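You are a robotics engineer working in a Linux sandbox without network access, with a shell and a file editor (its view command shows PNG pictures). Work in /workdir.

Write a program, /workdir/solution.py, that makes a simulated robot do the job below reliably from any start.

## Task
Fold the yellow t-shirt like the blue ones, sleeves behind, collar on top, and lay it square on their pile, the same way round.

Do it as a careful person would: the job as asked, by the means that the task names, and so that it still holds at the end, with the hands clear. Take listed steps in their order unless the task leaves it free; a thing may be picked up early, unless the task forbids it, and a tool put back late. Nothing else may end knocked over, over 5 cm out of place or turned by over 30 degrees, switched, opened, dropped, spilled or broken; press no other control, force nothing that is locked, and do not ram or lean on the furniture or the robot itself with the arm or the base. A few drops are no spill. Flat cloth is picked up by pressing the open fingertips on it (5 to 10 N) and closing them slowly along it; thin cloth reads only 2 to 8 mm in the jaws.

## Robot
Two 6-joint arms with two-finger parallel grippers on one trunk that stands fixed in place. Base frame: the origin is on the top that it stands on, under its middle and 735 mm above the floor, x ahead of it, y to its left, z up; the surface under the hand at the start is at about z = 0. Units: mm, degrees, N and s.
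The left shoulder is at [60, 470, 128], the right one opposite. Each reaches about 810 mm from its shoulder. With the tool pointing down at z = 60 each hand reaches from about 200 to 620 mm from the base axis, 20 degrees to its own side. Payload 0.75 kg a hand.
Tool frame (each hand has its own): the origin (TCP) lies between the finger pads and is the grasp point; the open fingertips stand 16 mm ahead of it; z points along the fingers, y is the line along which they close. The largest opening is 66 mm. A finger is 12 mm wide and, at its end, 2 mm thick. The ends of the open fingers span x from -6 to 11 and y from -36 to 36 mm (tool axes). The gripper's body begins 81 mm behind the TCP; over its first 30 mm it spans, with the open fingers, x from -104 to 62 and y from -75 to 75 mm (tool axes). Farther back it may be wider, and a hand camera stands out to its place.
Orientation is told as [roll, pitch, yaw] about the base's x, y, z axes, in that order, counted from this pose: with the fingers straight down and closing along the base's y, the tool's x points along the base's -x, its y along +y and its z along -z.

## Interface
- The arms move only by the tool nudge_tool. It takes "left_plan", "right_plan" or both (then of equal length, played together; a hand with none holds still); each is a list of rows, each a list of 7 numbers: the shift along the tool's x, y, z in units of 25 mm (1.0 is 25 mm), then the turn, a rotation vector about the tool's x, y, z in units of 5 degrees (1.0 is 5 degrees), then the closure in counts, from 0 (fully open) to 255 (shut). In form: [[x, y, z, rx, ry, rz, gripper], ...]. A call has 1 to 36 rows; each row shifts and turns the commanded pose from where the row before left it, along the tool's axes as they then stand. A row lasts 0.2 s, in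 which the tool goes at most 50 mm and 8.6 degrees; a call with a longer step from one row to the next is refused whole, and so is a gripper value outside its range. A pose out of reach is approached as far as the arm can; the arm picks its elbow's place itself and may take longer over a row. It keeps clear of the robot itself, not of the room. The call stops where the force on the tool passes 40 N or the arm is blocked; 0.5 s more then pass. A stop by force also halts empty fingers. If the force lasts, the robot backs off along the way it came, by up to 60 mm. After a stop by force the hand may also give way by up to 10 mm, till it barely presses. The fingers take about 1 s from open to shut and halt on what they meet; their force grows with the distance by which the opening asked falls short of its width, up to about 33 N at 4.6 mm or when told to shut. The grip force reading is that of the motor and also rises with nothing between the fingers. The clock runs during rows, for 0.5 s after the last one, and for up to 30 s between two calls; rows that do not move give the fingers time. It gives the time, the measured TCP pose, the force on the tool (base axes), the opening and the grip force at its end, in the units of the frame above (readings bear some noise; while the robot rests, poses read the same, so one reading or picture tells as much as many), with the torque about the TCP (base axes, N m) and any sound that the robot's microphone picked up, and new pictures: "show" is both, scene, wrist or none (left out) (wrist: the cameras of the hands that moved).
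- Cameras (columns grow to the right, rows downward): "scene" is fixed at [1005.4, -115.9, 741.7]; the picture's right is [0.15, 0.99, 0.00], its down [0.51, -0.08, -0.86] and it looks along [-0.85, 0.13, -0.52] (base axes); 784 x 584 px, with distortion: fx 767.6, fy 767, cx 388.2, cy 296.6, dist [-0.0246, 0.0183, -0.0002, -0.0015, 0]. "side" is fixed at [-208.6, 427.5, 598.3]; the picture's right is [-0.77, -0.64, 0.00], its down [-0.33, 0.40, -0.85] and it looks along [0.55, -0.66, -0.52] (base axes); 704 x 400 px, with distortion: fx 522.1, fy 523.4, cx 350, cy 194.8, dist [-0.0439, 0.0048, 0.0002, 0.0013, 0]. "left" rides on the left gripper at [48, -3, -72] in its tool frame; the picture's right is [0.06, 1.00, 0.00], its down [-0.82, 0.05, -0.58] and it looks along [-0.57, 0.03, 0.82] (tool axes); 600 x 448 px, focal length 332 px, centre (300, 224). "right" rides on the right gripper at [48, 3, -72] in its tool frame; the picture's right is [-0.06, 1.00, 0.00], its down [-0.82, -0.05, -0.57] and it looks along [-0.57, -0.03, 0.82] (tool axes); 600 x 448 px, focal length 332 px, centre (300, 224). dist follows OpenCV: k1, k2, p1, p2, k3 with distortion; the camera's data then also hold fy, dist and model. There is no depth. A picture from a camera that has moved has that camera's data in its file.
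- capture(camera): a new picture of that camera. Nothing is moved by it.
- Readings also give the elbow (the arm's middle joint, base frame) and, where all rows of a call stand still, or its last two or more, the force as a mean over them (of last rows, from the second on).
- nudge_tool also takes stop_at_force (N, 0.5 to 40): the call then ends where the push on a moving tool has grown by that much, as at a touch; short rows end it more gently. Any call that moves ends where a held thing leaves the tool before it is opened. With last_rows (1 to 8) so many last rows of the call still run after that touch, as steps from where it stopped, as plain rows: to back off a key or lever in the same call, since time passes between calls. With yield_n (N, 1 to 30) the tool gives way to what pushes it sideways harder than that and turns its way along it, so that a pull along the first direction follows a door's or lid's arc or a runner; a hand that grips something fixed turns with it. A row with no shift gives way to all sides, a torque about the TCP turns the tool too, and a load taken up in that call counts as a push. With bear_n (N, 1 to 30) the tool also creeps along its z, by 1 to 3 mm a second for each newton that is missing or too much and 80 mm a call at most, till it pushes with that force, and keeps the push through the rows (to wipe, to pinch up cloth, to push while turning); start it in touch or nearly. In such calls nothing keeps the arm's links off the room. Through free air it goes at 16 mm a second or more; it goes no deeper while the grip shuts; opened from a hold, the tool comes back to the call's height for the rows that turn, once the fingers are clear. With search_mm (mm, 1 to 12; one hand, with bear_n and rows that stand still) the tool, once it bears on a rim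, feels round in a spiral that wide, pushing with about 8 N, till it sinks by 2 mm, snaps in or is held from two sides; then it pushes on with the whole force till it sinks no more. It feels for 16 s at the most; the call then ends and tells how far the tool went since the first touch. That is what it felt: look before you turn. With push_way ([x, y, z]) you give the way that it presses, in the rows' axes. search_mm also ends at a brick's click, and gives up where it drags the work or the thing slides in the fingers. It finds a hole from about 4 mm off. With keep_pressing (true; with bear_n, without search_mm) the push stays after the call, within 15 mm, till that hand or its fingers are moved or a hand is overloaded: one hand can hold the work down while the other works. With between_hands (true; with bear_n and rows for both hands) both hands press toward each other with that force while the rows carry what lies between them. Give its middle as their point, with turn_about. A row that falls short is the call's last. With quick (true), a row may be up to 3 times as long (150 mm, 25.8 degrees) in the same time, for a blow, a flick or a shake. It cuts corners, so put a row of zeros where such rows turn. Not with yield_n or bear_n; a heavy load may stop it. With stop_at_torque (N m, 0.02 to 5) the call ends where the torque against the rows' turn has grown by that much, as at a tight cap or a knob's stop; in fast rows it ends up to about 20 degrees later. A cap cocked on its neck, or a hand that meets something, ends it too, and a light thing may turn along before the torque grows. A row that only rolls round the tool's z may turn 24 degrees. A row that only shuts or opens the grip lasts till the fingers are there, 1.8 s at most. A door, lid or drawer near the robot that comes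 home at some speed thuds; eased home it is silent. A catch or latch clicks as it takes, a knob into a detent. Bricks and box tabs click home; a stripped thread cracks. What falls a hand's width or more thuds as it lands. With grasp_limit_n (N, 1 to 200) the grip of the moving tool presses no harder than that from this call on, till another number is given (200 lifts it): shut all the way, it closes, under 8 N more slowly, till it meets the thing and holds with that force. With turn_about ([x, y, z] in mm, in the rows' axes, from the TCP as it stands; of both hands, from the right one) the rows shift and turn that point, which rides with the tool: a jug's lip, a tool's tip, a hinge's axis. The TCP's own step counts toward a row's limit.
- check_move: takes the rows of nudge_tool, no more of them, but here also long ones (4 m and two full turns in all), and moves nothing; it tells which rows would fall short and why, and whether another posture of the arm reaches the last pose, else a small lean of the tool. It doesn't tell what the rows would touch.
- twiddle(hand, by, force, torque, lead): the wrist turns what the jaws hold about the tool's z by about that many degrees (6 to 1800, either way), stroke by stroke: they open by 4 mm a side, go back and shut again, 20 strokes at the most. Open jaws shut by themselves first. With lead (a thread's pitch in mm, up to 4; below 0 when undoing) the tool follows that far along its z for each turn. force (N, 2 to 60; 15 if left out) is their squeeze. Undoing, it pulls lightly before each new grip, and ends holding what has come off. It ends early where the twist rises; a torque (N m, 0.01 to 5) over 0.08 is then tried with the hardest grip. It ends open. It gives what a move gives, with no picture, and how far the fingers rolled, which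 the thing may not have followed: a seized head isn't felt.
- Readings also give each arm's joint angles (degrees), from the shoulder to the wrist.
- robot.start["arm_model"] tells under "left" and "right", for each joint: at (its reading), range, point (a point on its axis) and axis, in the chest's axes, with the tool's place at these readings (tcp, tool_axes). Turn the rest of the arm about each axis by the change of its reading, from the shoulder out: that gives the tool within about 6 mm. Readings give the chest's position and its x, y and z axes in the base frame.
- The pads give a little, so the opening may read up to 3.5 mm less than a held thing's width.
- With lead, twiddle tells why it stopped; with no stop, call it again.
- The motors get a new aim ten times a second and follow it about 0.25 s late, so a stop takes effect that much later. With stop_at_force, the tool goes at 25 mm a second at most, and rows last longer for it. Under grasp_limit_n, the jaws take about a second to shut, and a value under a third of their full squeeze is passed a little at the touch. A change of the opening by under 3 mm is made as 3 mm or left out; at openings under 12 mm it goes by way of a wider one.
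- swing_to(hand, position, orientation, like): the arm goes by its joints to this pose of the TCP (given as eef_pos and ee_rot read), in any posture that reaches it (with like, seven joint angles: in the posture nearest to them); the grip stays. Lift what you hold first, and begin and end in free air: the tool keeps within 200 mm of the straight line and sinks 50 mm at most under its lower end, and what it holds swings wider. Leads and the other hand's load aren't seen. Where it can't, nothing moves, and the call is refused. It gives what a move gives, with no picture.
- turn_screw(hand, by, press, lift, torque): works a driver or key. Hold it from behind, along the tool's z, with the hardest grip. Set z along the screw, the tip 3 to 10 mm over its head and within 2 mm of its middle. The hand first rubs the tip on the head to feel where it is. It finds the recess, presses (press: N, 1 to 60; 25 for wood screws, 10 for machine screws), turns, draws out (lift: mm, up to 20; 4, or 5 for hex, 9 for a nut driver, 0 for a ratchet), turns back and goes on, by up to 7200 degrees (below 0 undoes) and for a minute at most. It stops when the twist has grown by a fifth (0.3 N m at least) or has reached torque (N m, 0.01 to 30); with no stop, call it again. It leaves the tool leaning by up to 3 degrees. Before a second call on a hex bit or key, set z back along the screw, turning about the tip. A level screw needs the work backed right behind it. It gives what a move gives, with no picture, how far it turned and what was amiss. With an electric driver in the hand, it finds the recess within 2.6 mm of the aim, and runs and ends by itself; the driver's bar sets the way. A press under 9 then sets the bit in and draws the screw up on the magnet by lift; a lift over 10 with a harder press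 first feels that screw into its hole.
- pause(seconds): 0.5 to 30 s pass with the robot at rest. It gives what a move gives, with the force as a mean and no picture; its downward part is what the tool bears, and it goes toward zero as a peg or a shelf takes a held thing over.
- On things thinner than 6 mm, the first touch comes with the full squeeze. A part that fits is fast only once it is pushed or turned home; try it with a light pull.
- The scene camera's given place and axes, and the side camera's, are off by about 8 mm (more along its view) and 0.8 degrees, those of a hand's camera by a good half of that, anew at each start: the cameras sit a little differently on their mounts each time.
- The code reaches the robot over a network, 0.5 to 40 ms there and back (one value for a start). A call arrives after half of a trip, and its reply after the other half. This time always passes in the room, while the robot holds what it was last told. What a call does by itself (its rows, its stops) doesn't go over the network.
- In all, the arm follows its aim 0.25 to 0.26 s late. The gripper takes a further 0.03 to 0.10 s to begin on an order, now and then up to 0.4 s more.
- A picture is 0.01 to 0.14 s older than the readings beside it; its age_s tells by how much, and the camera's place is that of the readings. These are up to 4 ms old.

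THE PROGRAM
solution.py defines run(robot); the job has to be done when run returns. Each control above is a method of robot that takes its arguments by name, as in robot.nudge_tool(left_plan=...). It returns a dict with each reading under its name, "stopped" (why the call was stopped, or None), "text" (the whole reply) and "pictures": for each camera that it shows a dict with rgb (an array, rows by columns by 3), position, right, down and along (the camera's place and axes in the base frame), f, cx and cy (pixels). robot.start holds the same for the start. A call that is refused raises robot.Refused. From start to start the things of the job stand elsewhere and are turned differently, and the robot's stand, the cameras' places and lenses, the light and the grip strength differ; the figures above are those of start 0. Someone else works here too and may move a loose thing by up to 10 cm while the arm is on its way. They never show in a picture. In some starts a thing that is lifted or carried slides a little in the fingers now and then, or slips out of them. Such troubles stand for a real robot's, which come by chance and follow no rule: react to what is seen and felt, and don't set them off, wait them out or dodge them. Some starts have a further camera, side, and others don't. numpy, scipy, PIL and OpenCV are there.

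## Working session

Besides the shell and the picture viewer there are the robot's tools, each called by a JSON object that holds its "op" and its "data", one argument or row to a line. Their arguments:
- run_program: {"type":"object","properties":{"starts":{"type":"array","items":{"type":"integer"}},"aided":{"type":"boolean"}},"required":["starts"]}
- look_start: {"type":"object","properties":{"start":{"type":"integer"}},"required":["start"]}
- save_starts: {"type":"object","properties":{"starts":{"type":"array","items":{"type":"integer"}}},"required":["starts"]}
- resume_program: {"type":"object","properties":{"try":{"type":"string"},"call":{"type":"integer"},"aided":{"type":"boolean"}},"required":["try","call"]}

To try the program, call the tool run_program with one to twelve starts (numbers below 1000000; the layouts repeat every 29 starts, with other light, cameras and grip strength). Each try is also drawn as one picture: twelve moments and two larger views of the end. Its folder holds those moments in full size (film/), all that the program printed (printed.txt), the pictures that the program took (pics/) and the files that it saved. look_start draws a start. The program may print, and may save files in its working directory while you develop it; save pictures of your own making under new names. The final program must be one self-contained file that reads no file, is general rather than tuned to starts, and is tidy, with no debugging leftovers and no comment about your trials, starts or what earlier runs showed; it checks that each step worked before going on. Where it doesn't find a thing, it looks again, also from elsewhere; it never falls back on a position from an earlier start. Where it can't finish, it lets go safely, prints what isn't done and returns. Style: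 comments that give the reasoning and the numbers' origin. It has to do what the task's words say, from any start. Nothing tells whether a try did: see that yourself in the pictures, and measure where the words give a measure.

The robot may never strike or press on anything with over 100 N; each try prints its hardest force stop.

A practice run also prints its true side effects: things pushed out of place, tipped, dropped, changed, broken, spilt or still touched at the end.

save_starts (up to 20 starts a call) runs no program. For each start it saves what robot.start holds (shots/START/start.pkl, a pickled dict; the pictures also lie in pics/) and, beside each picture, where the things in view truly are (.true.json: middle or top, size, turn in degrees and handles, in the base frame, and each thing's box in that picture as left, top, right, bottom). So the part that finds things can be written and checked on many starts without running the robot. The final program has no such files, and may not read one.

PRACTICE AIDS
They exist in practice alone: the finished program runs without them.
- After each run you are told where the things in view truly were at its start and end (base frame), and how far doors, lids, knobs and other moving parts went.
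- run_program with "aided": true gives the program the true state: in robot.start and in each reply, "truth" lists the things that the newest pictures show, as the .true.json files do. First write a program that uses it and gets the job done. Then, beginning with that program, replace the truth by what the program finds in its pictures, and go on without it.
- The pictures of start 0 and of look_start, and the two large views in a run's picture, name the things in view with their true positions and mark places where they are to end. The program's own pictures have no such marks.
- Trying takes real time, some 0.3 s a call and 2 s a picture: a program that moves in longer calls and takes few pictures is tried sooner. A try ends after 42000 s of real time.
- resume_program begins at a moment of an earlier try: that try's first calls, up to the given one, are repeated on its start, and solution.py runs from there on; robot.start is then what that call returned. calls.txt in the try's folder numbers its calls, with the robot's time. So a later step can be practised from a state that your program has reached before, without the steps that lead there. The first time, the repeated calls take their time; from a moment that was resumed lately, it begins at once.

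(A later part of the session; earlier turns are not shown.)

```bash
cd /workdir && ls -la . src dev && wc -l src/*.py && cat src/a_arm.py
```

```text
.:
total 104
drwxr-xr-x 12 agent agent  4096 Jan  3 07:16 .
drwxr-xr-x 22 root  root   4096 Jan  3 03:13 ..
drwxr-xr-x  2 agent agent  4096 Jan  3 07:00 __pycache__
drwxr-xr-x  2 agent agent  4096 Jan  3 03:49 cal
drwxr-xr-x  2 agent agent  4096 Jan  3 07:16 dev
drwxr-xr-x  2 agent agent  4096 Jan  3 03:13 pics
drwxr-xr-x 64 agent agent  4096 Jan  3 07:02 runs
drwxr-xr-x 34 agent agent  4096 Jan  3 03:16 shots
-rw-r--r--  1 agent agent 55993 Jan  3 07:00 solution.py
drwxr-xr-x  2 agent agent  4096 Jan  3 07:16 src
drwxr-xr-x  2 agent agent  4096 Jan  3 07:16 src_v1
drwxr-xr-x  3 agent agent  4096 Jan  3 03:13 start0
drwxr-xr-x  2 agent agent  4096 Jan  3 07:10 view

dev:
total 212
drwxr-xr-x  2 agent agent  4096 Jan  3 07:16 .
drwxr-xr-x 12 agent agent  4096 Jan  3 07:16 ..
-rw-r--r--  1 agent agent 73857 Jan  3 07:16 _all.py
-rw-r--r--  1 agent agent  2123 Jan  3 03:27 ba0.py
-rw-r--r--  1 agent agent  1111 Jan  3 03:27 ba1.py
-rw-r--r--  1 agent agent  2546 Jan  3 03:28 ba2.py
-rw-r--r--  1 agent agent   814 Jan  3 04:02 crop.py
-rw-r--r--  1 agent agent  3088 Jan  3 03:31 design.py
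-rw-r--r--  1 agent agent  2010 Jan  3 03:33 design2.py
-rw-r--r--  1 agent agent   912 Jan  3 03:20 e1.py
-rw-r--r--  1 agent agent  3815 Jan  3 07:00 e10.py
-rw-r--r--  1 agent agent  2783 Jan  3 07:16 e11.py
-rw-r--r--  1 agent agent   756 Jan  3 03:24 e2.py
-rw-r--r--  1 agent agent  1056 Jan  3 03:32 e3.py
-rw-r--r--  1 agent agent  1229 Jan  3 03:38 e4.py
-rw-r--r--  1 agent agent  2112 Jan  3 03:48 e5.py
-rw-r--r--  1 agent agent  3257 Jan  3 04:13 e6.py
-rw-r--r--  1 agent agent  6619 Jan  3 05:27 e7.py
-rw-r--r--  1 agent agent  2092 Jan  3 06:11 e8.py
-rw-r--r--  1 agent agent   915 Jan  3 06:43 e9.py
-rw-r--r--  1 agent agent  1353 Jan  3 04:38 fake.py
-rw-r--r--  1 agent agent  2783 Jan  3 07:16 harness.py
-rw-r--r--  1 agent agent   514 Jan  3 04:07 lay.py
-rw-r--r--  1 agent agent  5444 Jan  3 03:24 lib0.py
-rw-r--r--  1 agent agent   618 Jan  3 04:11 load.py
-rwxr-xr-x  1 agent agent   121 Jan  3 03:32 mk.sh
-rw-r--r--  1 agent agent   805 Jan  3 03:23 mont.py
-rw-r--r--  1 agent agent   713 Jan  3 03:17 sheet0.py
-rw-r--r--  1 agent agent  1065 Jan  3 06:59 show.py
-rw-r--r--  1 agent agent   897 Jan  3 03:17 t1.py
-rw-r--r--  1 agent agent   710 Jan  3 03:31 t2.py
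-rw-r--r--  1 agent agent  1715 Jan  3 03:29 tab.py
-rw-r--r--  1 agent agent  1281 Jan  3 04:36 zoom.py

src:
total 92
drwxr-xr-x  2 agent agent  4096 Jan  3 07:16 .
drwxr-xr-x 12 agent agent  4096 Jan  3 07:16 ..
-rw-r--r--  1 agent agent 15503 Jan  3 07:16 a_arm.py
-rw-r--r--  1 agent agent 12542 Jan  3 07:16 b_see.py
-rw-r--r--  1 agent agent  5125 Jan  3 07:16 c_move.py
-rw-r--r--  1 agent agent 12528 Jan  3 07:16 d_grip.py
-rw-r--r--  1 agent agent 11397 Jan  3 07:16 e_spread.py
-rw-r--r--  1 agent agent  6214 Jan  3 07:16 f_fold.py
-rw-r--r--  1 agent agent  7765 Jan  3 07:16 g_drag.py
  327 src/a_arm.py
  253 src/b_see.py
  106 src/c_move.py
  257 src/d_grip.py
  215 src/e_spread.py
  127 src/f_fold.py
  131 src/g_drag.py
 1416 total
import itertools

import cv2
import numpy as np
from scipy import ndimage
from scipy.optimize import least_squares
from scipy.spatial.transform import Rotation

HANDS = ("left", "right")
SIDE = {"left": 1, "right": -1}
OTHER = {"left": "right", "right": "left"}
UP = np.array([0.0, 0.0, 1.0])


# ---------------------------------------------------------------- geometry

def unit(v):
    v = np.asarray(v, float)
    return v / max(np.linalg.norm(v), 1e-9)


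def heading(degrees):
    return np.array([np.cos(np.radians(degrees)), np.sin(np.radians(degrees))])


def bearing(v):
    return np.degrees(np.arctan2(v[1], v[0]))


def across(v):
    """The level vector a quarter turn to the left of v."""
    return np.array([-v[1], v[0]])


def at(xy, z=0.0):
    return np.array([xy[0], xy[1], z], float)


def turn(axis, degrees):
    """Rotation matrices about an axis."""
    x, y, z = unit(axis)
    k = np.array([[0, -z, y], [z, 0, -x], [-y, x, 0]])
    a = np.radians(degrees)[..., None, None]
    return np.eye(3) + np.sin(a) * k + (1 - np.cos(a)) * (k @ k)


def turn_between(a, b):
    """Rotation vector (degrees, in a's axes) that takes the frame a to b."""
    return Rotation.from_matrix(a.T @ b).as_rotvec(degrees=True)


def blend(a, b, t):
    """The frame that lies the fraction t of the way from a to b."""
    return a @ Rotation.from_rotvec(turn_between(a, b) * t, degrees=True).as_matrix()


# -------------------------------------------------------------- kinematics
# Link lengths and joint ranges are those of robot.start["arm_model"].

UPPER_ARM, FOREARM, WRIST_TO_TCP = 306.0, 300.0, 199.7
UPPER_ARM_CRANK = 11.22       # degrees that the elbow stands ahead of the upright at reading 0
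TIP = 16.0                    # fingertips ahead of the TCP
X, Y, Z = np.eye(3)
FINGERS_DOWN = np.diag([-1.0, 1.0, -1.0])


def shoulder(hand):
    return np.array([60.0, 470.0 * SIDE[hand], 128.0])


def chain(hand, q):
    """Elbow, wrist, TCP and tool axes at the six joint angles q (or at many of them)."""
    s, q = SIDE[hand], np.moveaxis(q, -1, 0)
    swing = turn(Z, -s * q[0])
    fore = swing @ turn(Y, q[1] + q[2] - 90)
    elbow = shoulder(hand) + UPPER_ARM * (swing @ turn(Y, q[1] + UPPER_ARM_CRANK))[..., 2]
    wrist = elbow + FOREARM * fore[..., 0]
    g = fore @ turn(X, -s * q[3]) @ turn(Y, q[4]) @ turn(X, -s * q[5])
    return elbow, wrist, wrist + WRIST_TO_TCP * g[..., 0], g[..., ::-1] * [-1, 1, 1]


def forward(hand, q):
    return chain(hand, q)[2:]


def inverse(hand, p, axes):
    """Joint angles for tool poses, elbow up and wrist bent downward. A pose beyond the
    arm's length gives an elbow angle under its range, by a degree for each mm."""
    s = SIDE[hand]
    w = np.moveaxis(p - WRIST_TO_TCP * axes[..., 2] - shoulder(hand), -1, 0)
    out, dist = np.hypot(w[0], w[1]), np.linalg.norm(w, axis=0)
    cosine = (UPPER_ARM ** 2 + dist ** 2 - FOREARM ** 2) / (2 * UPPER_ARM * dist)
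    upper = np.arctan2(w[2], out) + np.arccos(np.clip(cosine, -1, 1))
    fore = np.degrees(np.arctan2(w[2] - UPPER_ARM * np.sin(upper), out - UPPER_ARM * np.cos(upper)))
    q1 = 90 - np.degrees(upper) - UPPER_ARM_CRANK
    q2 = 90 - q1 - fore - np.maximum(0.0, dist - UPPER_ARM - FOREARM)
    g = turn(Y, fore) @ turn(Z, -bearing(w)) @ (axes[..., ::-1] * [1, 1, -1])
    roll, bend, spin = np.degrees([np.arctan2(g[..., 1, 0], -g[..., 2, 0]), np.arccos(np.clip(g[..., 0, 0], -1, 1)),
                                   np.arctan2(g[..., 0, 1], g[..., 0, 2])])
    return np.stack([-s * bearing(w), q1, q2, -s * roll, bend, -s * spin], -1)


# The joint ranges that are used: the elbow to 22 degrees (10 mm short of straight), the
# forearm's roll to 110 (beyond, the hand is upside down), the wrist's bend down to 12
# (where its two rolls line up).
USABLE_RANGE = np.array([[-175, 175], [-104, 70], [22, 178], [-110, 110], [12, 126], [-175, 175]])


def slack(q):
    """Degrees to the nearest end of a joint's usable range."""
    return np.minimum(q - USABLE_RANGE[:, 0], USABLE_RANGE[:, 1] - q).min(-1)


# The hand as balls in the tool frame (x, y, z, radius): fingers, the rail that they run
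# on (75 mm to each side), the motor (to x = -104), the camera and the wrist.
HAND_BALLS = np.array([[0, 0, -5, 22], [0, 22, -45, 24], [0, -22, -45, 24], [0, 50, -98, 28],
                       [0, -50, -98, 28], [0, 0, -105, 40], [-68, 0, -105, 38], [52, 0, -85, 32],
                       [0, 0, -155, 42], [0, 0, -200, 45]], float)


def arm_balls(hand, q):
    """Balls (x, y, z, radius) that cover the moving arm: the hand's first, the upper arm's five last."""
    elbow, wrist, p, axes = chain(hand, q)
    centres = [p + axes @ ball[:3] for ball in HAND_BALLS]
    centres += [wrist + (elbow - wrist) * t for t in np.linspace(0.17, 1, 6)]
    centres += [elbow + (shoulder(hand) - elbow) * t for t in np.linspace(0.2, 1, 5)]
    centres = np.stack(centres, -2)
    radii = np.r_[HAND_BALLS[:, 3], [42] * 6, [45] * 5]
    return np.concatenate([centres, np.broadcast_to(radii[:, None], centres.shape[:-1] + (1,))], -1)


def gap(a, b):
    """Least distance of each set of balls in a from the one set b."""
    squares = (a[..., :3] ** 2).sum(-1)[..., None] + (b[:, :3] ** 2).sum(-1) - 2 * a[..., :3] @ b[:, :3].T
    return (np.sqrt(np.abs(squares)) - a[..., 3:] - b[:, 3]).min((-1, -2))


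# The trunk is a pole on a round foot; each arm stands on a plate.
POLE_FOOT, ARM_PLATE = 45.0, 110.0
POLE_BALLS = np.array([[0, 0, 20, 60]] + [[0, 0, z, 42] for z in range(60, 700, 35)] + [[20, 0, 740, 70]], float)
BASE_BALLS = np.array([[60, y, z, r] for y in (470, -470) for z, r in ((-30, 110), (60, 75), (125, 65))], float)
FIXED_BALLS = np.vstack([POLE_BALLS, BASE_BALLS])

# A hand camera's place and its axes (right, down, along) in the tool frame.
CAMERA_PLACE = {hand: np.array([48.0, -3.0 * SIDE[hand], -72.0]) for hand in HANDS}
CAMERA_AXES = {hand: Rotation.from_matrix(np.transpose(
    [[0.06 * s, 1, 0], [-0.82, 0.05 * s, -0.575], [-0.57, 0.03 * s, 0.82]])).as_matrix() for hand, s in SIDE.items()}


def camera_pose(hand, place, target, top):
    """The tool pose that puts the camera at a place, looking at a target, with the
    picture's top toward the compass bearing top."""
    along = unit(np.subtract(target, place))
    down = -unit(at(heading(top)) - along * (at(heading(top)) @ along))
    axes = np.c_[np.cross(down, along), down, along] @ CAMERA_AXES[hand].T
    return place - axes @ CAMERA_PLACE[hand], axes


class Trouble(Exception):
    """A step did not work out; the caller lets go and looks again."""


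class Arms:
    """Moves the hands by their true poses: the readings plus each joint's zero error."""

    def __init__(self, robot):
        self.robot = robot
        self.state = robot.start
        self.zero_error = {hand: np.zeros(6) for hand in HANDS}
        self.mount_error = {hand: np.zeros(6) for hand in HANDS}
        self.closure = {hand: 0 for hand in HANDS}

    def read_pose(self, hand):
        axes = Rotation.from_euler("xyz", self.state[hand + "_ee_rot"], degrees=True).as_matrix()
        return np.array(self.state[hand + "_eef_pos"], float), axes @ FINGERS_DOWN

    def joints(self, hand):
        return inverse(hand, *self.read_pose(hand)) + self.zero_error[hand]

    def pose(self, hand):
        return forward(hand, self.joints(hand))

    def width(self, hand):
        return self.state[hand + "_width"]

    def rows(self, hand, path, closure):
        """Rows that lead along a path of true joint angles. They start from the measured
        pose, so that sag and friction never add up from one call to the next."""
        p, axes = self.read_pose(hand)
        rows = []
        for q, count in zip(path, np.broadcast_to(closure, len(path))):
            new_p, new_axes = forward(hand, q - self.zero_error[hand])
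            step = np.r_[axes.T @ (new_p - p) / 25, turn_between(axes, new_axes) / 5]
            rows.append([float(v) for v in step] + [int(count)])
            p, axes = new_p, new_axes
        return rows

    def call(self, rows, **options):
        """Plays rows, 36 to a call. Tells whether they all ran."""
        for first in range(0, len(next(iter(rows.values()))), 36):
            plans = {hand + "_plan": plan[first:first + 36] for hand, plan in rows.items()}
            self.state = self.robot.nudge_tool(**plans, **options)
            for hand in rows:
                self.closure[hand] = plans[hand + "_plan"][-1][6]
            if self.state["stopped"] or "out of reach" in self.state["text"]:
                return False
        return True

    def met_something(self):
        """Whether the last call ended on a force or a blocked arm."""
        return any(word in (self.state["stopped"] or "") for word in ("force", "block"))

    def play(self, paths, closure=None, step=45.0, **options):
        """Moves hands together through lists of joint angles. Rows are put in between
        where a step would be longer than step mm or than a row's 8.6 degrees."""
        paths = {hand: [self.joints(hand)] + list(path) for hand, path in paths.items()}
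        fine = {hand: [] for hand in paths}
        for i in range(len(next(iter(paths.values()))) - 1):
            for parts in itertools.count(1):
                legs = {hand: np.linspace(path[i], path[i + 1], parts + 1) for hand, path in paths.items()}
                poses = [[forward(hand, q) for q in leg] for hand, leg in legs.items()]
                if all(np.linalg.norm(b[0] - a[0]) <= step and np.linalg.norm(turn_between(a[1], b[1])) <= 8.0
                       for leg in poses for a, b in zip(leg, leg[1:])):
                    break
            for hand, leg in legs.items():
                fine[hand].extend(leg[1:])
        closure = closure or {}
        return self.call({hand: self.rows(hand, path, closure.get(hand, self.closure[hand]))
                          for hand, path in fine.items()}, **options)

    def line(self, goals, step=40.0, **options):
        """Moves hands together on straight lines to tool poses."""
        now = {hand: self.pose(hand) for hand in goals}
        parts = int(max(max(np.linalg.norm(p - now[hand][0]) / step,
                            np.linalg.norm(turn_between(now[hand][1], axes)) / 7.5)
                        for hand, (p, axes) in goals.items())) + 1
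        return self.play({hand: [inverse(hand, now[hand][0] + (p - now[hand][0]) * t, blend(now[hand][1], axes, t))
                                 for t in np.linspace(0, 1, parts + 1)[1:]]
                          for hand, (p, axes) in goals.items()}, **options)

    def still(self, closures, count=1, **options):
        """Rows that stand still and only set the fingers."""
        return self.call({hand: [[0.0] * 6 + [int(c)] for c in np.broadcast_to(closure, count)]
                          for hand, closure in closures.items()}, **options)

    def shoot(self, hand):
        return View(self, hand, self.robot.capture(camera=hand)["pictures"][hand])


class View:
    """One picture of a hand camera, with the joint angles at which it was taken."""

    def __init__(self, arms, hand, picture):
        self.hand, self.rgb, self.f = hand, np.asarray(picture["rgb"]), picture["f"]
        self.centre = np.array([picture["cx"], picture["cy"]]) - 0.5
        self.read = {h: inverse(h, *arms.read_pose(h)) for h in HANDS}
        p, axes = forward(hand, self.read[hand])
        given = Rotation.from_matrix(np.transpose([picture[k] for k in ("right", "down", "along")])).as_matrix()
        self.mount = axes.T @ (picture["position"] - p), axes.T @ given
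        self.locate(arms.zero_error[hand], arms.mount_error[hand])

    def locate(self, zero_error, mount_error):
        p, axes = forward(self.hand, self.read[self.hand] + zero_error)
        self.place = p + axes @ (self.mount[0] + mount_error[:3])
        self.axes = axes @ self.mount[1] @ Rotation.from_rotvec(mount_error[3:], degrees=True).as_matrix()

    def pixels(self, points):
        local = (points - self.place) @ self.axes
        return local[..., :2] / np.maximum(local[..., 2:], 1.0) * self.f + self.centre

    def rays(self, pixels):
        """Unit rays in the camera's own axes."""
        rays = np.c_[(pixels - self.centre) / self.f, np.ones(len(pixels))]
        return rays / np.linalg.norm(rays, axis=1, keepdims=True)


# ------------------------------------------------------------- calibration

def match_views(views):
    """SIFT matches between all pairs of views: the two views' numbers and the two rays."""
    sift = cv2.SIFT_create(1500, contrastThreshold=0.012)
    found = []
    for view in views:
        # The arms move from view to view, so nothing on them or at their outline may count.
        allowed = cv2.erode(view.clear.astype(np.uint8), np.ones((11, 11), np.uint8))
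        points, looks = sift.detectAndCompute(cv2.cvtColor(view.rgb, cv2.COLOR_RGB2GRAY), allowed)
        found.append(None if len(points) < 10 else
                     (view.rays(np.array([k.pt for k in points])), np.sqrt(looks / looks.sum(1, keepdims=True))))
    matches = []
    for i, j in itertools.combinations([i for i, f in enumerate(found) if f], 2):
        alike = found[i][1] @ found[j][1].T
        best = alike.argmax(1)
        second, first = np.sqrt(np.maximum(2 - 2 * np.partition(alike, -2, axis=1)[:, -2:], 0)).T
        good = np.flatnonzero((first < 0.75 * second) & (alike.argmax(0)[best] == np.arange(len(best))))
        # At most 60 a pair, so that two nearly equal views do not outvote the rest.
        good = good[np.argsort((first / (second + 1e-9))[good])[:60]]
        matches += [(i, j, found[i][0][k], found[j][0][best[k]]) for k in good]
    return [np.array(column) for column in zip(*matches)]


def calibrate(arms, views):
    """Finds the joints' zero errors and the cameras' mounting errors: with the right ones,
    the two rays to a thing seen in two views meet. Returns the share of matches that do."""
    first, second, rays_a, rays_b = match_views(views)

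    def misses(x):
        for view in views:
            view.locate(*x.reshape(2, 2, 6)[HANDS.index(view.hand)])
        places, axes = np.array([v.place for v in views]), np.array([v.axes for v in views])
        a, b = np.einsum("nij,nj->ni", axes[first], rays_a), np.einsum("nij,nj->ni", axes[second], rays_b)
        base = places[second] - places[first]
        na, nb = np.cross(base, a), np.cross(base, b)
        return views[0].f * (na * b).sum(1) / np.sqrt((na ** 2).sum(1) + (nb ** 2).sum(1) + 1e-6)

    # Expected sizes: the tool is said to be off by some mm and 2 to 6 degrees, which leaves
    # little to the big joints; a camera's mount by some 4 mm and half a degree.
    spread = np.tile([1.0, 0.6, 0.6, 2, 2, 2, 3, 3, 3, 0.4, 0.4, 0.4], 2)
    x = np.zeros(24)
    for tolerance in np.repeat([20, 8, 3, 1.5], 4):      # pixels; false matches drop out as it narrows
        miss = misses(x)
        slope = np.stack([(misses(x + 1e-3 * e) - miss) / 1e-3 for e in np.eye(24)], 1)
        # Matches of one view share its joints' play, so they count as if good to 3 pixels only.
        weighted = slope.T / (1 + (miss / tolerance) ** 2) ** 2 / 3.0 ** 2
        x -= np.linalg.solve(weighted @ slope + np.diag(spread ** -2.0), weighted @ miss + x / spread ** 2)
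    for hand, (zero_error, mount_error) in zip(HANDS, x.reshape(2, 2, 6)):
        arms.zero_error[hand], arms.mount_error[hand] = zero_error, mount_error
    return np.mean(np.abs(misses(x)) < 1.5)
```

```bash
cd /workdir && cat src/b_see.py src/c_move.py
```

```text
# ------------------------------------------------------------------ seeing
# Everything is read from a top view of the table that is put together from hand pictures.

CELL = 2.0                                   # mm a cell of the top view
MAP_X, MAP_Y = np.arange(-220, 780, CELL), np.arange(-780, 780, CELL)
MAP_POINTS = np.stack(np.broadcast_arrays(MAP_X[:, None], MAP_Y[None, :]), -1)


def cells(xy):
    """(column, row) in the top view, as OpenCV counts them."""
    xy = np.asarray(xy, float)
    return np.stack([xy[..., 1] - MAP_Y[0], xy[..., 0] - MAP_X[0]], -1) / CELL


def places(cell):
    cell = np.asarray(cell, float)
    return np.stack([cell[..., 1] * CELL + MAP_X[0], cell[..., 0] * CELL + MAP_Y[0]], -1)


def sample(grid, xy):
    """The top view's values at places on the table."""
    c = np.rint(cells(xy)).astype(int)
    return grid[np.clip(c[..., 1], 0, grid.shape[0] - 1), np.clip(c[..., 0], 0, grid.shape[1] - 1)]


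def disc(radius):
    size = 2 * int(radius) + 1
    return cv2.getStructuringElement(cv2.MORPH_ELLIPSE, (size, size))


def largest_patch(mask):
    count, labels, stats, _ = cv2.connectedComponentsWithStats(mask.astype(np.uint8))
    return labels == 1 + np.argmax(stats[1:, cv2.CC_STAT_AREA]) if count > 1 else np.zeros(mask.shape, bool)


def own_fingers(views):
    """The pixels that a camera's own open fingers hide: those that stay dark in all views."""
    light = np.percentile([v.rgb.max(2) for v in views], 85, axis=0)
    dark = cv2.morphologyEx((light < 0.55 * np.median(light[:100])).astype(np.uint8), cv2.MORPH_OPEN, disc(3))
    mask = np.zeros_like(dark)
    middle = dark.shape[1] // 2
    for half in (np.s_[:, :middle], np.s_[:, middle:]):
        finger = np.zeros_like(dark)
        finger[half] = largest_patch(dark[half])
        if finger.any():
            cv2.fillConvexPoly(mask, cv2.convexHull(cv2.findNonZero(finger)), 1)
    return cv2.dilate(mask, disc(5)) > 0


def mark_clear(arms, view, fingers):
    """Notes on the view which pixels no part of the robot can hide."""
    other = OTHER[view.hand]
    hidden = fingers.astype(np.uint8)
    for *centre, radius in arm_balls(other, view.read[other] + arms.zero_error[other]):
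        depth = (centre - view.place) @ view.axes[:, 2]
        distance = np.linalg.norm(centre - view.place)
        if depth > 0.4 * distance:       # else it is far outside the picture
            cv2.circle(hidden, tuple(np.int32(view.pixels(np.array(centre)))),
                       int((radius + 12) * view.f * distance / depth ** 2), 1, -1)
    view.clear = hidden == 0


def mark_colours(view):
    """Notes on the view its colours as shares of the table's white, which takes out the
    colour cast, and which pixels show what. In such shares of red, green and blue the
    shirt is 1 : 0.88 : 0.44, its print 1 : 0.41 : 0.32 and the pile 0.5 : 0.73 : 1."""
    rgb = cv2.GaussianBlur(view.rgb.astype(np.float32), (0, 0), 0.6)
    low, high = rgb.min(2), rgb.max(2)
    pale = view.clear & (low > 0.68 * high)
    pale &= high >= np.percentile(high[pale], 50) if pale.any() else False
    view.colour = rgb / (np.median(rgb[pale], axis=0) if pale.any() else np.float32(200))
    r, g, b = np.moveaxis(view.colour, -1, 0) + 0.02
    view.printed = (r > 1.6 * g) & (r > 0.25)
    warm = view.printed | (r > 0.97 * g) & (b < 0.72 * r) & (g > 1.25 * b) & (r > 0.12)
    # Other colours of the print and dark creases count where the shirt surrounds them.
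    view.shirt = warm | ndimage.binary_fill_holes(warm) & ((b < 0.8 * g) | (b < 0.25))
    view.blue = (b > 1.35 * r) & (b > 1.12 * g)


def project(view, image, height, points=MAP_POINTS):
    """An image of the view laid on the level plane at this height, and how well each cell
    is seen: 0 where hidden, and the more, the nearer and the more from above."""
    points = np.dstack([points, np.full(points.shape[:2], height)])
    pixels = view.pixels(points).astype(np.float32)
    seen = cv2.remap(view.clear.astype(np.float32), pixels, None, cv2.INTER_LINEAR) > 0.99
    distance = np.linalg.norm(points - view.place, axis=2)
    quality = seen * (view.place[2] - height) / distance * (500.0 / distance) ** 2
    return cv2.remap(image.astype(np.float32), pixels, None, cv2.INTER_LINEAR), quality.astype(np.float32)


def top_view(views, height=2.0):
    """The colours of each cell from the view that sees it best, and whether any does."""
    colour = np.zeros(MAP_POINTS.shape[:2] + (3,), np.float32)
    best = np.zeros(MAP_POINTS.shape[:2], np.float32)
    for view in views:
        laid, quality = project(view, view.colour, height)
        colour[quality > best] = laid[quality > best]
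        best = np.maximum(best, quality)
    return colour, best > 0


def footprint(views, kind, height):
    """The cells that the shirt or the blue pile fills at this height. One picture shows a
    tall thing stretched away from the camera, so a cell counts only if no view sees past it."""
    found = np.zeros(MAP_POINTS.shape[:2], bool)
    bare = found.copy()
    for view in views:
        laid, quality = project(view, np.dstack([getattr(view, kind), view.shirt | view.blue]), height)
        found |= (quality > 0) & (laid[..., 0] > 0.5)
        bare |= (quality > 0) & (laid[..., 1] < 0.5)
    return largest_patch(cv2.morphologyEx(np.uint8(found & ~bare), cv2.MORPH_OPEN, disc(2)))


def area(mask):
    return mask.sum() * CELL ** 2


def signed_distance(mask):
    """Distance to a patch's edge, below zero inside it."""
    return (ndimage.distance_transform_edt(~mask) - ndimage.distance_transform_edt(mask)) * CELL


def rim(mask, spacing=3.0):
    """A patch's outline as evenly spaced places, counter-clockwise seen from above."""
    points = places(max(cv2.findContours(np.uint8(mask), cv2.RETR_EXTERNAL, cv2.CHAIN_APPROX_NONE)[0], key=len)[:, 0])
    points = ndimage.gaussian_filter1d(points, 1.0, axis=0, mode="wrap")
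    ring = np.vstack([points, points[:1]])
    along = np.r_[0, np.cumsum(np.linalg.norm(np.diff(ring, axis=0), axis=1))]
    return np.stack([np.interp(np.arange(0, along[-1], spacing), along, ring[:, k]) for k in (0, 1)], 1)


class Frame:
    """A garment's own axes on the table: u across it, v toward its collar."""

    def __init__(self, origin, forward):
        self.origin, self.v = np.asarray(origin, float), unit(forward)
        self.u = -across(self.v)

    def place(self, uv):
        return self.origin + np.asarray(uv, float) @ np.array([self.u, self.v])

    def local(self, xy):
        return (np.asarray(xy, float) - self.origin) @ np.array([self.u, self.v]).T

    def grid(self, width, length, spacing=CELL):
        """Places that cover a rectangle about the origin: rows along v, columns along u."""
        u, v = (np.arange(-size / 2, size / 2 + 1e-6, spacing) for size in (width, length))
        return self.place(np.stack(np.broadcast_arrays(u[None, :], v[:, None]), -1))


class Block:
    """A roughly rectangular patch: its frame (v near forward), the width and length of its core,
    and how far it reaches to -u, -v, +u and +v."""

    def __init__(self, mask, forward=None):
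        outline, inner = rim(mask), MAP_POINTS[mask]
        # Four times their angle is the same for all edges of a rectangle; odd bits cancel out.
        edges = np.radians(bearing((np.roll(outline, -12, axis=0) - outline).T))
        angle = np.angle(np.exp(4j * edges).sum()) / 4
        for _ in range(3):
            off = np.angle(np.exp(4j * (edges - angle))) / 4
            angle += np.average(off, weights=np.exp(-(off / 0.17) ** 2))
        ways = heading(np.degrees(angle) + np.arange(0, 360, 90)).T
        frame = Frame((0, 0), ways[np.argmax(np.std(inner @ ways.T, axis=0) if forward is None else ways @ forward)])
        core = []
        for along in frame.local(inner).T:
            # The core is where the patch is at least half as broad as it mostly is.
            counts, marks = np.histogram(along, np.arange(along.min() - 4, along.max() + 5, 1.0))
            counts = ndimage.gaussian_filter1d(counts.astype(float), 2.0)
            core.append(marks[np.flatnonzero(counts > np.percentile(counts, 70) / 2)[[0, -1]]] + 0.5)
        self.frame = Frame(frame.place(np.mean(core, axis=1)), frame.v)
        self.width, self.length = np.ptp(core, axis=1)
        self.outline = self.frame.local(outline)
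        self.reach = np.r_[-self.outline.min(0), self.outline.max(0)]
        self.fill = area(mask) / np.ptp(self.outline, axis=0).prod()

    def corner(self, side, end):
        return self.outline[np.argmax(self.outline @ [side, 1.2 * end])]


def fine_detail(image):
    """Light and dark lines some 3 to 8 cells wide, as shares of the brightness around them."""
    return cv2.GaussianBlur(image, (0, 0), 1.0) / (cv2.GaussianBlur(image, (0, 0), 4.0) + 0.02) - 1


def surface_height(views, points, heights):
    """The height at which the views, laid on these places, agree best on the weave and seams."""
    scores = []
    for height in heights:
        total, weight, own = 0.0, 0.0, 0.0
        for view in views:
            laid, quality = project(view, view.colour.sum(2), height, points)
            quality = cv2.erode(quality, disc(6))
            detail = np.tanh(fine_detail(laid) / 0.02) * quality
            total, own, weight = total + detail, own + detail ** 2, weight + quality
        scores.append((total ** 2 - own).sum() / ((weight ** 2).sum() + 1e-9))
    return heights[np.argmax(ndimage.gaussian_filter1d(scores, 1.0))]


class Pile:
    """The blue pile's top: its frame, width, length and height. earlier: the pile as seen before."""

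    def __init__(self, views, earlier=None):
        self.height = earlier.height if earlier else 30.0
        self.mask = footprint(views, "blue", self.height)
        if area(self.mask) < 100 ** 2:
            raise Trouble("the blue pile is not in view")
        top = Block(self.mask, earlier and earlier.frame.v)
        self.frame = top.frame
        if not earlier:
            self.height = surface_height(views, top.frame.grid(top.width - 45, top.length - 45), np.arange(10.0, 100, 3))
            self.mask = footprint(views, "blue", self.height)
            top = Block(self.mask)
            # The collar's rib and seams are the only lines on the top, so they tell its end.
            brightness = top_view(views, self.height)[0].sum(2)
            lines = fine_detail(sample(brightness, top.frame.grid(0.55 * top.width, top.length - 36))) ** 2
            third = len(lines) // 3
            self.frame = Frame(top.frame.origin, top.frame.v * np.sign(lines[-third:].mean() - lines[:third].mean()))
        self.width, self.length = top.width, top.length
        tops = self.frame.grid(self.width - 36, self.length - 36, spacing=(self.width - 36) / 4).reshape(-1, 2)
        self.balls = np.c_[tops, np.full(len(tops), self.height - 22), np.full(len(tops), 28)]


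def table_limits(views):
    """The table's least and greatest x and y: where its pale top falls off along a whole line."""
    colour, seen = top_view(views, 0.0)
    cloth = (colour.max(2) > 0.4) & ((colour[..., 2] > 1.2 * colour[..., 0]) | (colour[..., 0] > 1.5 * colour[..., 2]))
    pale = np.where(cv2.dilate(np.uint8(cloth), disc(4)), np.nan, colour.min(2) * seen)
    limits = np.zeros((2, 2))
    # The robot stands on the table, so the edges lie beyond the pole's foot and the arms' plates.
    for axis, (strip, along, inner) in enumerate([(pale[:, np.abs(MAP_Y) < 300], MAP_X, (-40, 300)),
                                                  (pale[MAP_X > 200].T, MAP_Y, (-550, 550))]):
        for end, outward in enumerate((-1, 1)):
            drop = np.nansum(np.clip(outward * (strip[:-4] - strip[4:]), 0, 0.25), axis=1)
            limits[end, axis] = along[2 + np.argmax(drop * (outward * (along[2:-2] - inner[end]) > 0))]
    return limits


class Table:
    """What the hands and the cloth have to keep clear of."""

    def __init__(self, limits, pile):
        self.limits, self.pile = limits, pile
        self.balls = np.vstack([FIXED_BALLS, pile.balls])
        fixed = [((0, 0), POLE_FOOT)] + [(shoulder(hand)[:2], ARM_PLATE) for hand in HANDS]
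        self.free = np.min([np.linalg.norm(MAP_POINTS - xy, axis=2) - radius for xy, radius in fixed], axis=0)
        self.room = np.minimum(self.free, ndimage.distance_transform_edt(~pile.mask) * CELL - 6)

    def inside(self, xy):
        """How far places lie inside the table's edges."""
        return np.minimum(xy - self.limits[0], self.limits[1] - xy).min(-1)


# ------------------------------------------------------------------ moving

# Poses (joint angles, the same for both arms) that spread each joint widely while the
# camera keeps the middle of the table in view: that tells the zero errors apart.
CALIBRATION_POSES = np.array([
    [40, 15, 65, 15, 105, -30], [85, 5, 50, -50, 110, -115], [75, -50, 140, -30, 45, -65],
    [85, -30, 115, -50, 65, -60], [-30, -50, 140, 80, 110, 90], [-10, 5, 75, 75, 100, 120],
    [20, 15, 85, 60, 85, 125], [50, -30, 130, 35, 40, 100], [55, -35, 125, 50, 35, 125],
    [25, -60, 150, 65, 40, 140]], float)
# Poses from which the two cameras between them see the whole table past their fingers.
SURVEY_POSES = np.array([[69, -15, 77, -18, 83, -139], [50, -10, 77, -29, 97, -125]], float)
# Out of the way: over the table's end, fingers 300 mm up.
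REST_POSE = np.array([15, -20, 90, 0, 95, 0], float)


def clearance(joints, floor):
    """The least room that the arms have: to each other, the robot's fixed parts, and a
    level floor at this height."""
    balls = {hand: arm_balls(hand, q) for hand, q in joints.items()}
    room = [gap(*balls.values())] if len(balls) > 1 else []
    for b in balls.values():
        room += [gap(b[:-5], FIXED_BALLS), (b[:-5, 2] - b[:-5, 3]).min() - floor]
    return min(room)


def travel(arms, goals, floor=110.0, retries=3):
    """Takes empty hands to joint angles through free air and opens them: straight there if that is
    clear, else one after the other, else by way of the rest pose."""
    now = {hand: arms.joints(hand) for hand in HANDS}
    end = {**now, **goals}

    def resting(pose, hands):
        # The wrist may go on rolling toward its goal meanwhile.
        return {h: np.r_[REST_POSE[:5], (now[h][5] + end[h][5]) / 2] if h in hands else pose[h] for h in HANDS}

    routes = [[end]] + [[{**now, hand: end[hand]}, end] for hand in goals]
    routes += [[resting(now, goals), end]] + [[resting(now, HANDS), end]]
    routes += [[resting(now, HANDS), resting(end, [hand]), end] for hand in HANDS]

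    def room(route):
        return min(clearance({h: a[h] + (b[h] - a[h]) * t for h in HANDS}, floor)
                   for a, b in zip([now] + route, route) for t in np.linspace(0, 1, 9))

    enough = min(15.0, clearance(now, floor) - 3, clearance(end, floor) - 3)
    route = next((r for r in routes if room(r) >= enough), None) or max(routes, key=room)
    moving = [h for h in HANDS if arms.closure[h] or any(np.abs(pose[h] - now[h]).max() > 0.5 for pose in route)]
    if moving and not arms.play({h: [pose[h] for pose in route] for h in moving}, {h: 0 for h in moving}):
        # Close to its body the robot bends the rows to keep clear; from there the way is planned anew.
        if arms.met_something() or not retries:
            raise Trouble("an arm was stopped on its way")
        travel(arms, goals, floor, retries - 1)


class Eyes:
    """Takes the hand pictures."""

    def __init__(self, arms):
        self.arms = arms
        self.fingers = {}

    def mark(self, views):
        for hand in HANDS:
            if hand not in self.fingers:
                self.fingers[hand] = own_fingers([v for v in views if v.hand == hand])
        for view in views:
            mark_clear(self.arms, view, self.fingers[view.hand])
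            mark_colours(view)
        return views

    def tour(self, poses, cameras=HANDS):
        views = []
        for goals in poses:
            travel(self.arms, goals)
            views += [self.arms.shoot(hand) for hand in cameras]
        return self.mark(views)

    def tour_round(self):
        return self.tour([{hand: q for hand in HANDS} for q in CALIBRATION_POSES])

    def calibrate(self):
        views = self.tour_round()
        calibrate(self.arms, views)
        return views

    def survey(self):
        return self.tour([{hand: q for hand in HANDS} for q in SURVEY_POSES])

    def inspect(self, xy):
        """Three pictures of a place from the nearer arm: from above and from two opposite sides."""
        hand = min(HANDS, key=lambda h: np.linalg.norm(xy - shoulder(h)[:2]))
        aside = 170 * unit(across(xy - shoulder(hand)[:2]))
        poses = []
        for offset in (-aside, 0 * aside, aside):
            options = []
            for shift, height, top in itertools.product(((0, 0), (80, 0), (-80, 0), (0, 80), (0, -80)), (450, 390),
                                                        range(0, 360, 20)):
                # Aimed 70 mm beyond, the place shows where the gap between the fingers is wide.
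                q = inverse(hand, *camera_pose(hand, at(xy + offset + shift, height), at(xy + 70 * heading(top)), top))
                cost = np.linalg.norm(shift) / 40 + (450 - height) / 60 + abs(q[5]) / 90 + abs(q[3]) / 90
                options.append((cost + 100 * (slack(q) < 5), q))
            options.sort(key=lambda option: option[0])
            goals = ({hand: q, OTHER[hand]: REST_POSE} for cost, q in options if cost < 100)
            poses += list(itertools.islice((goal for goal in goals if clearance(goal, 130) > 20), 1))
        return self.tour(poses, [hand])
```

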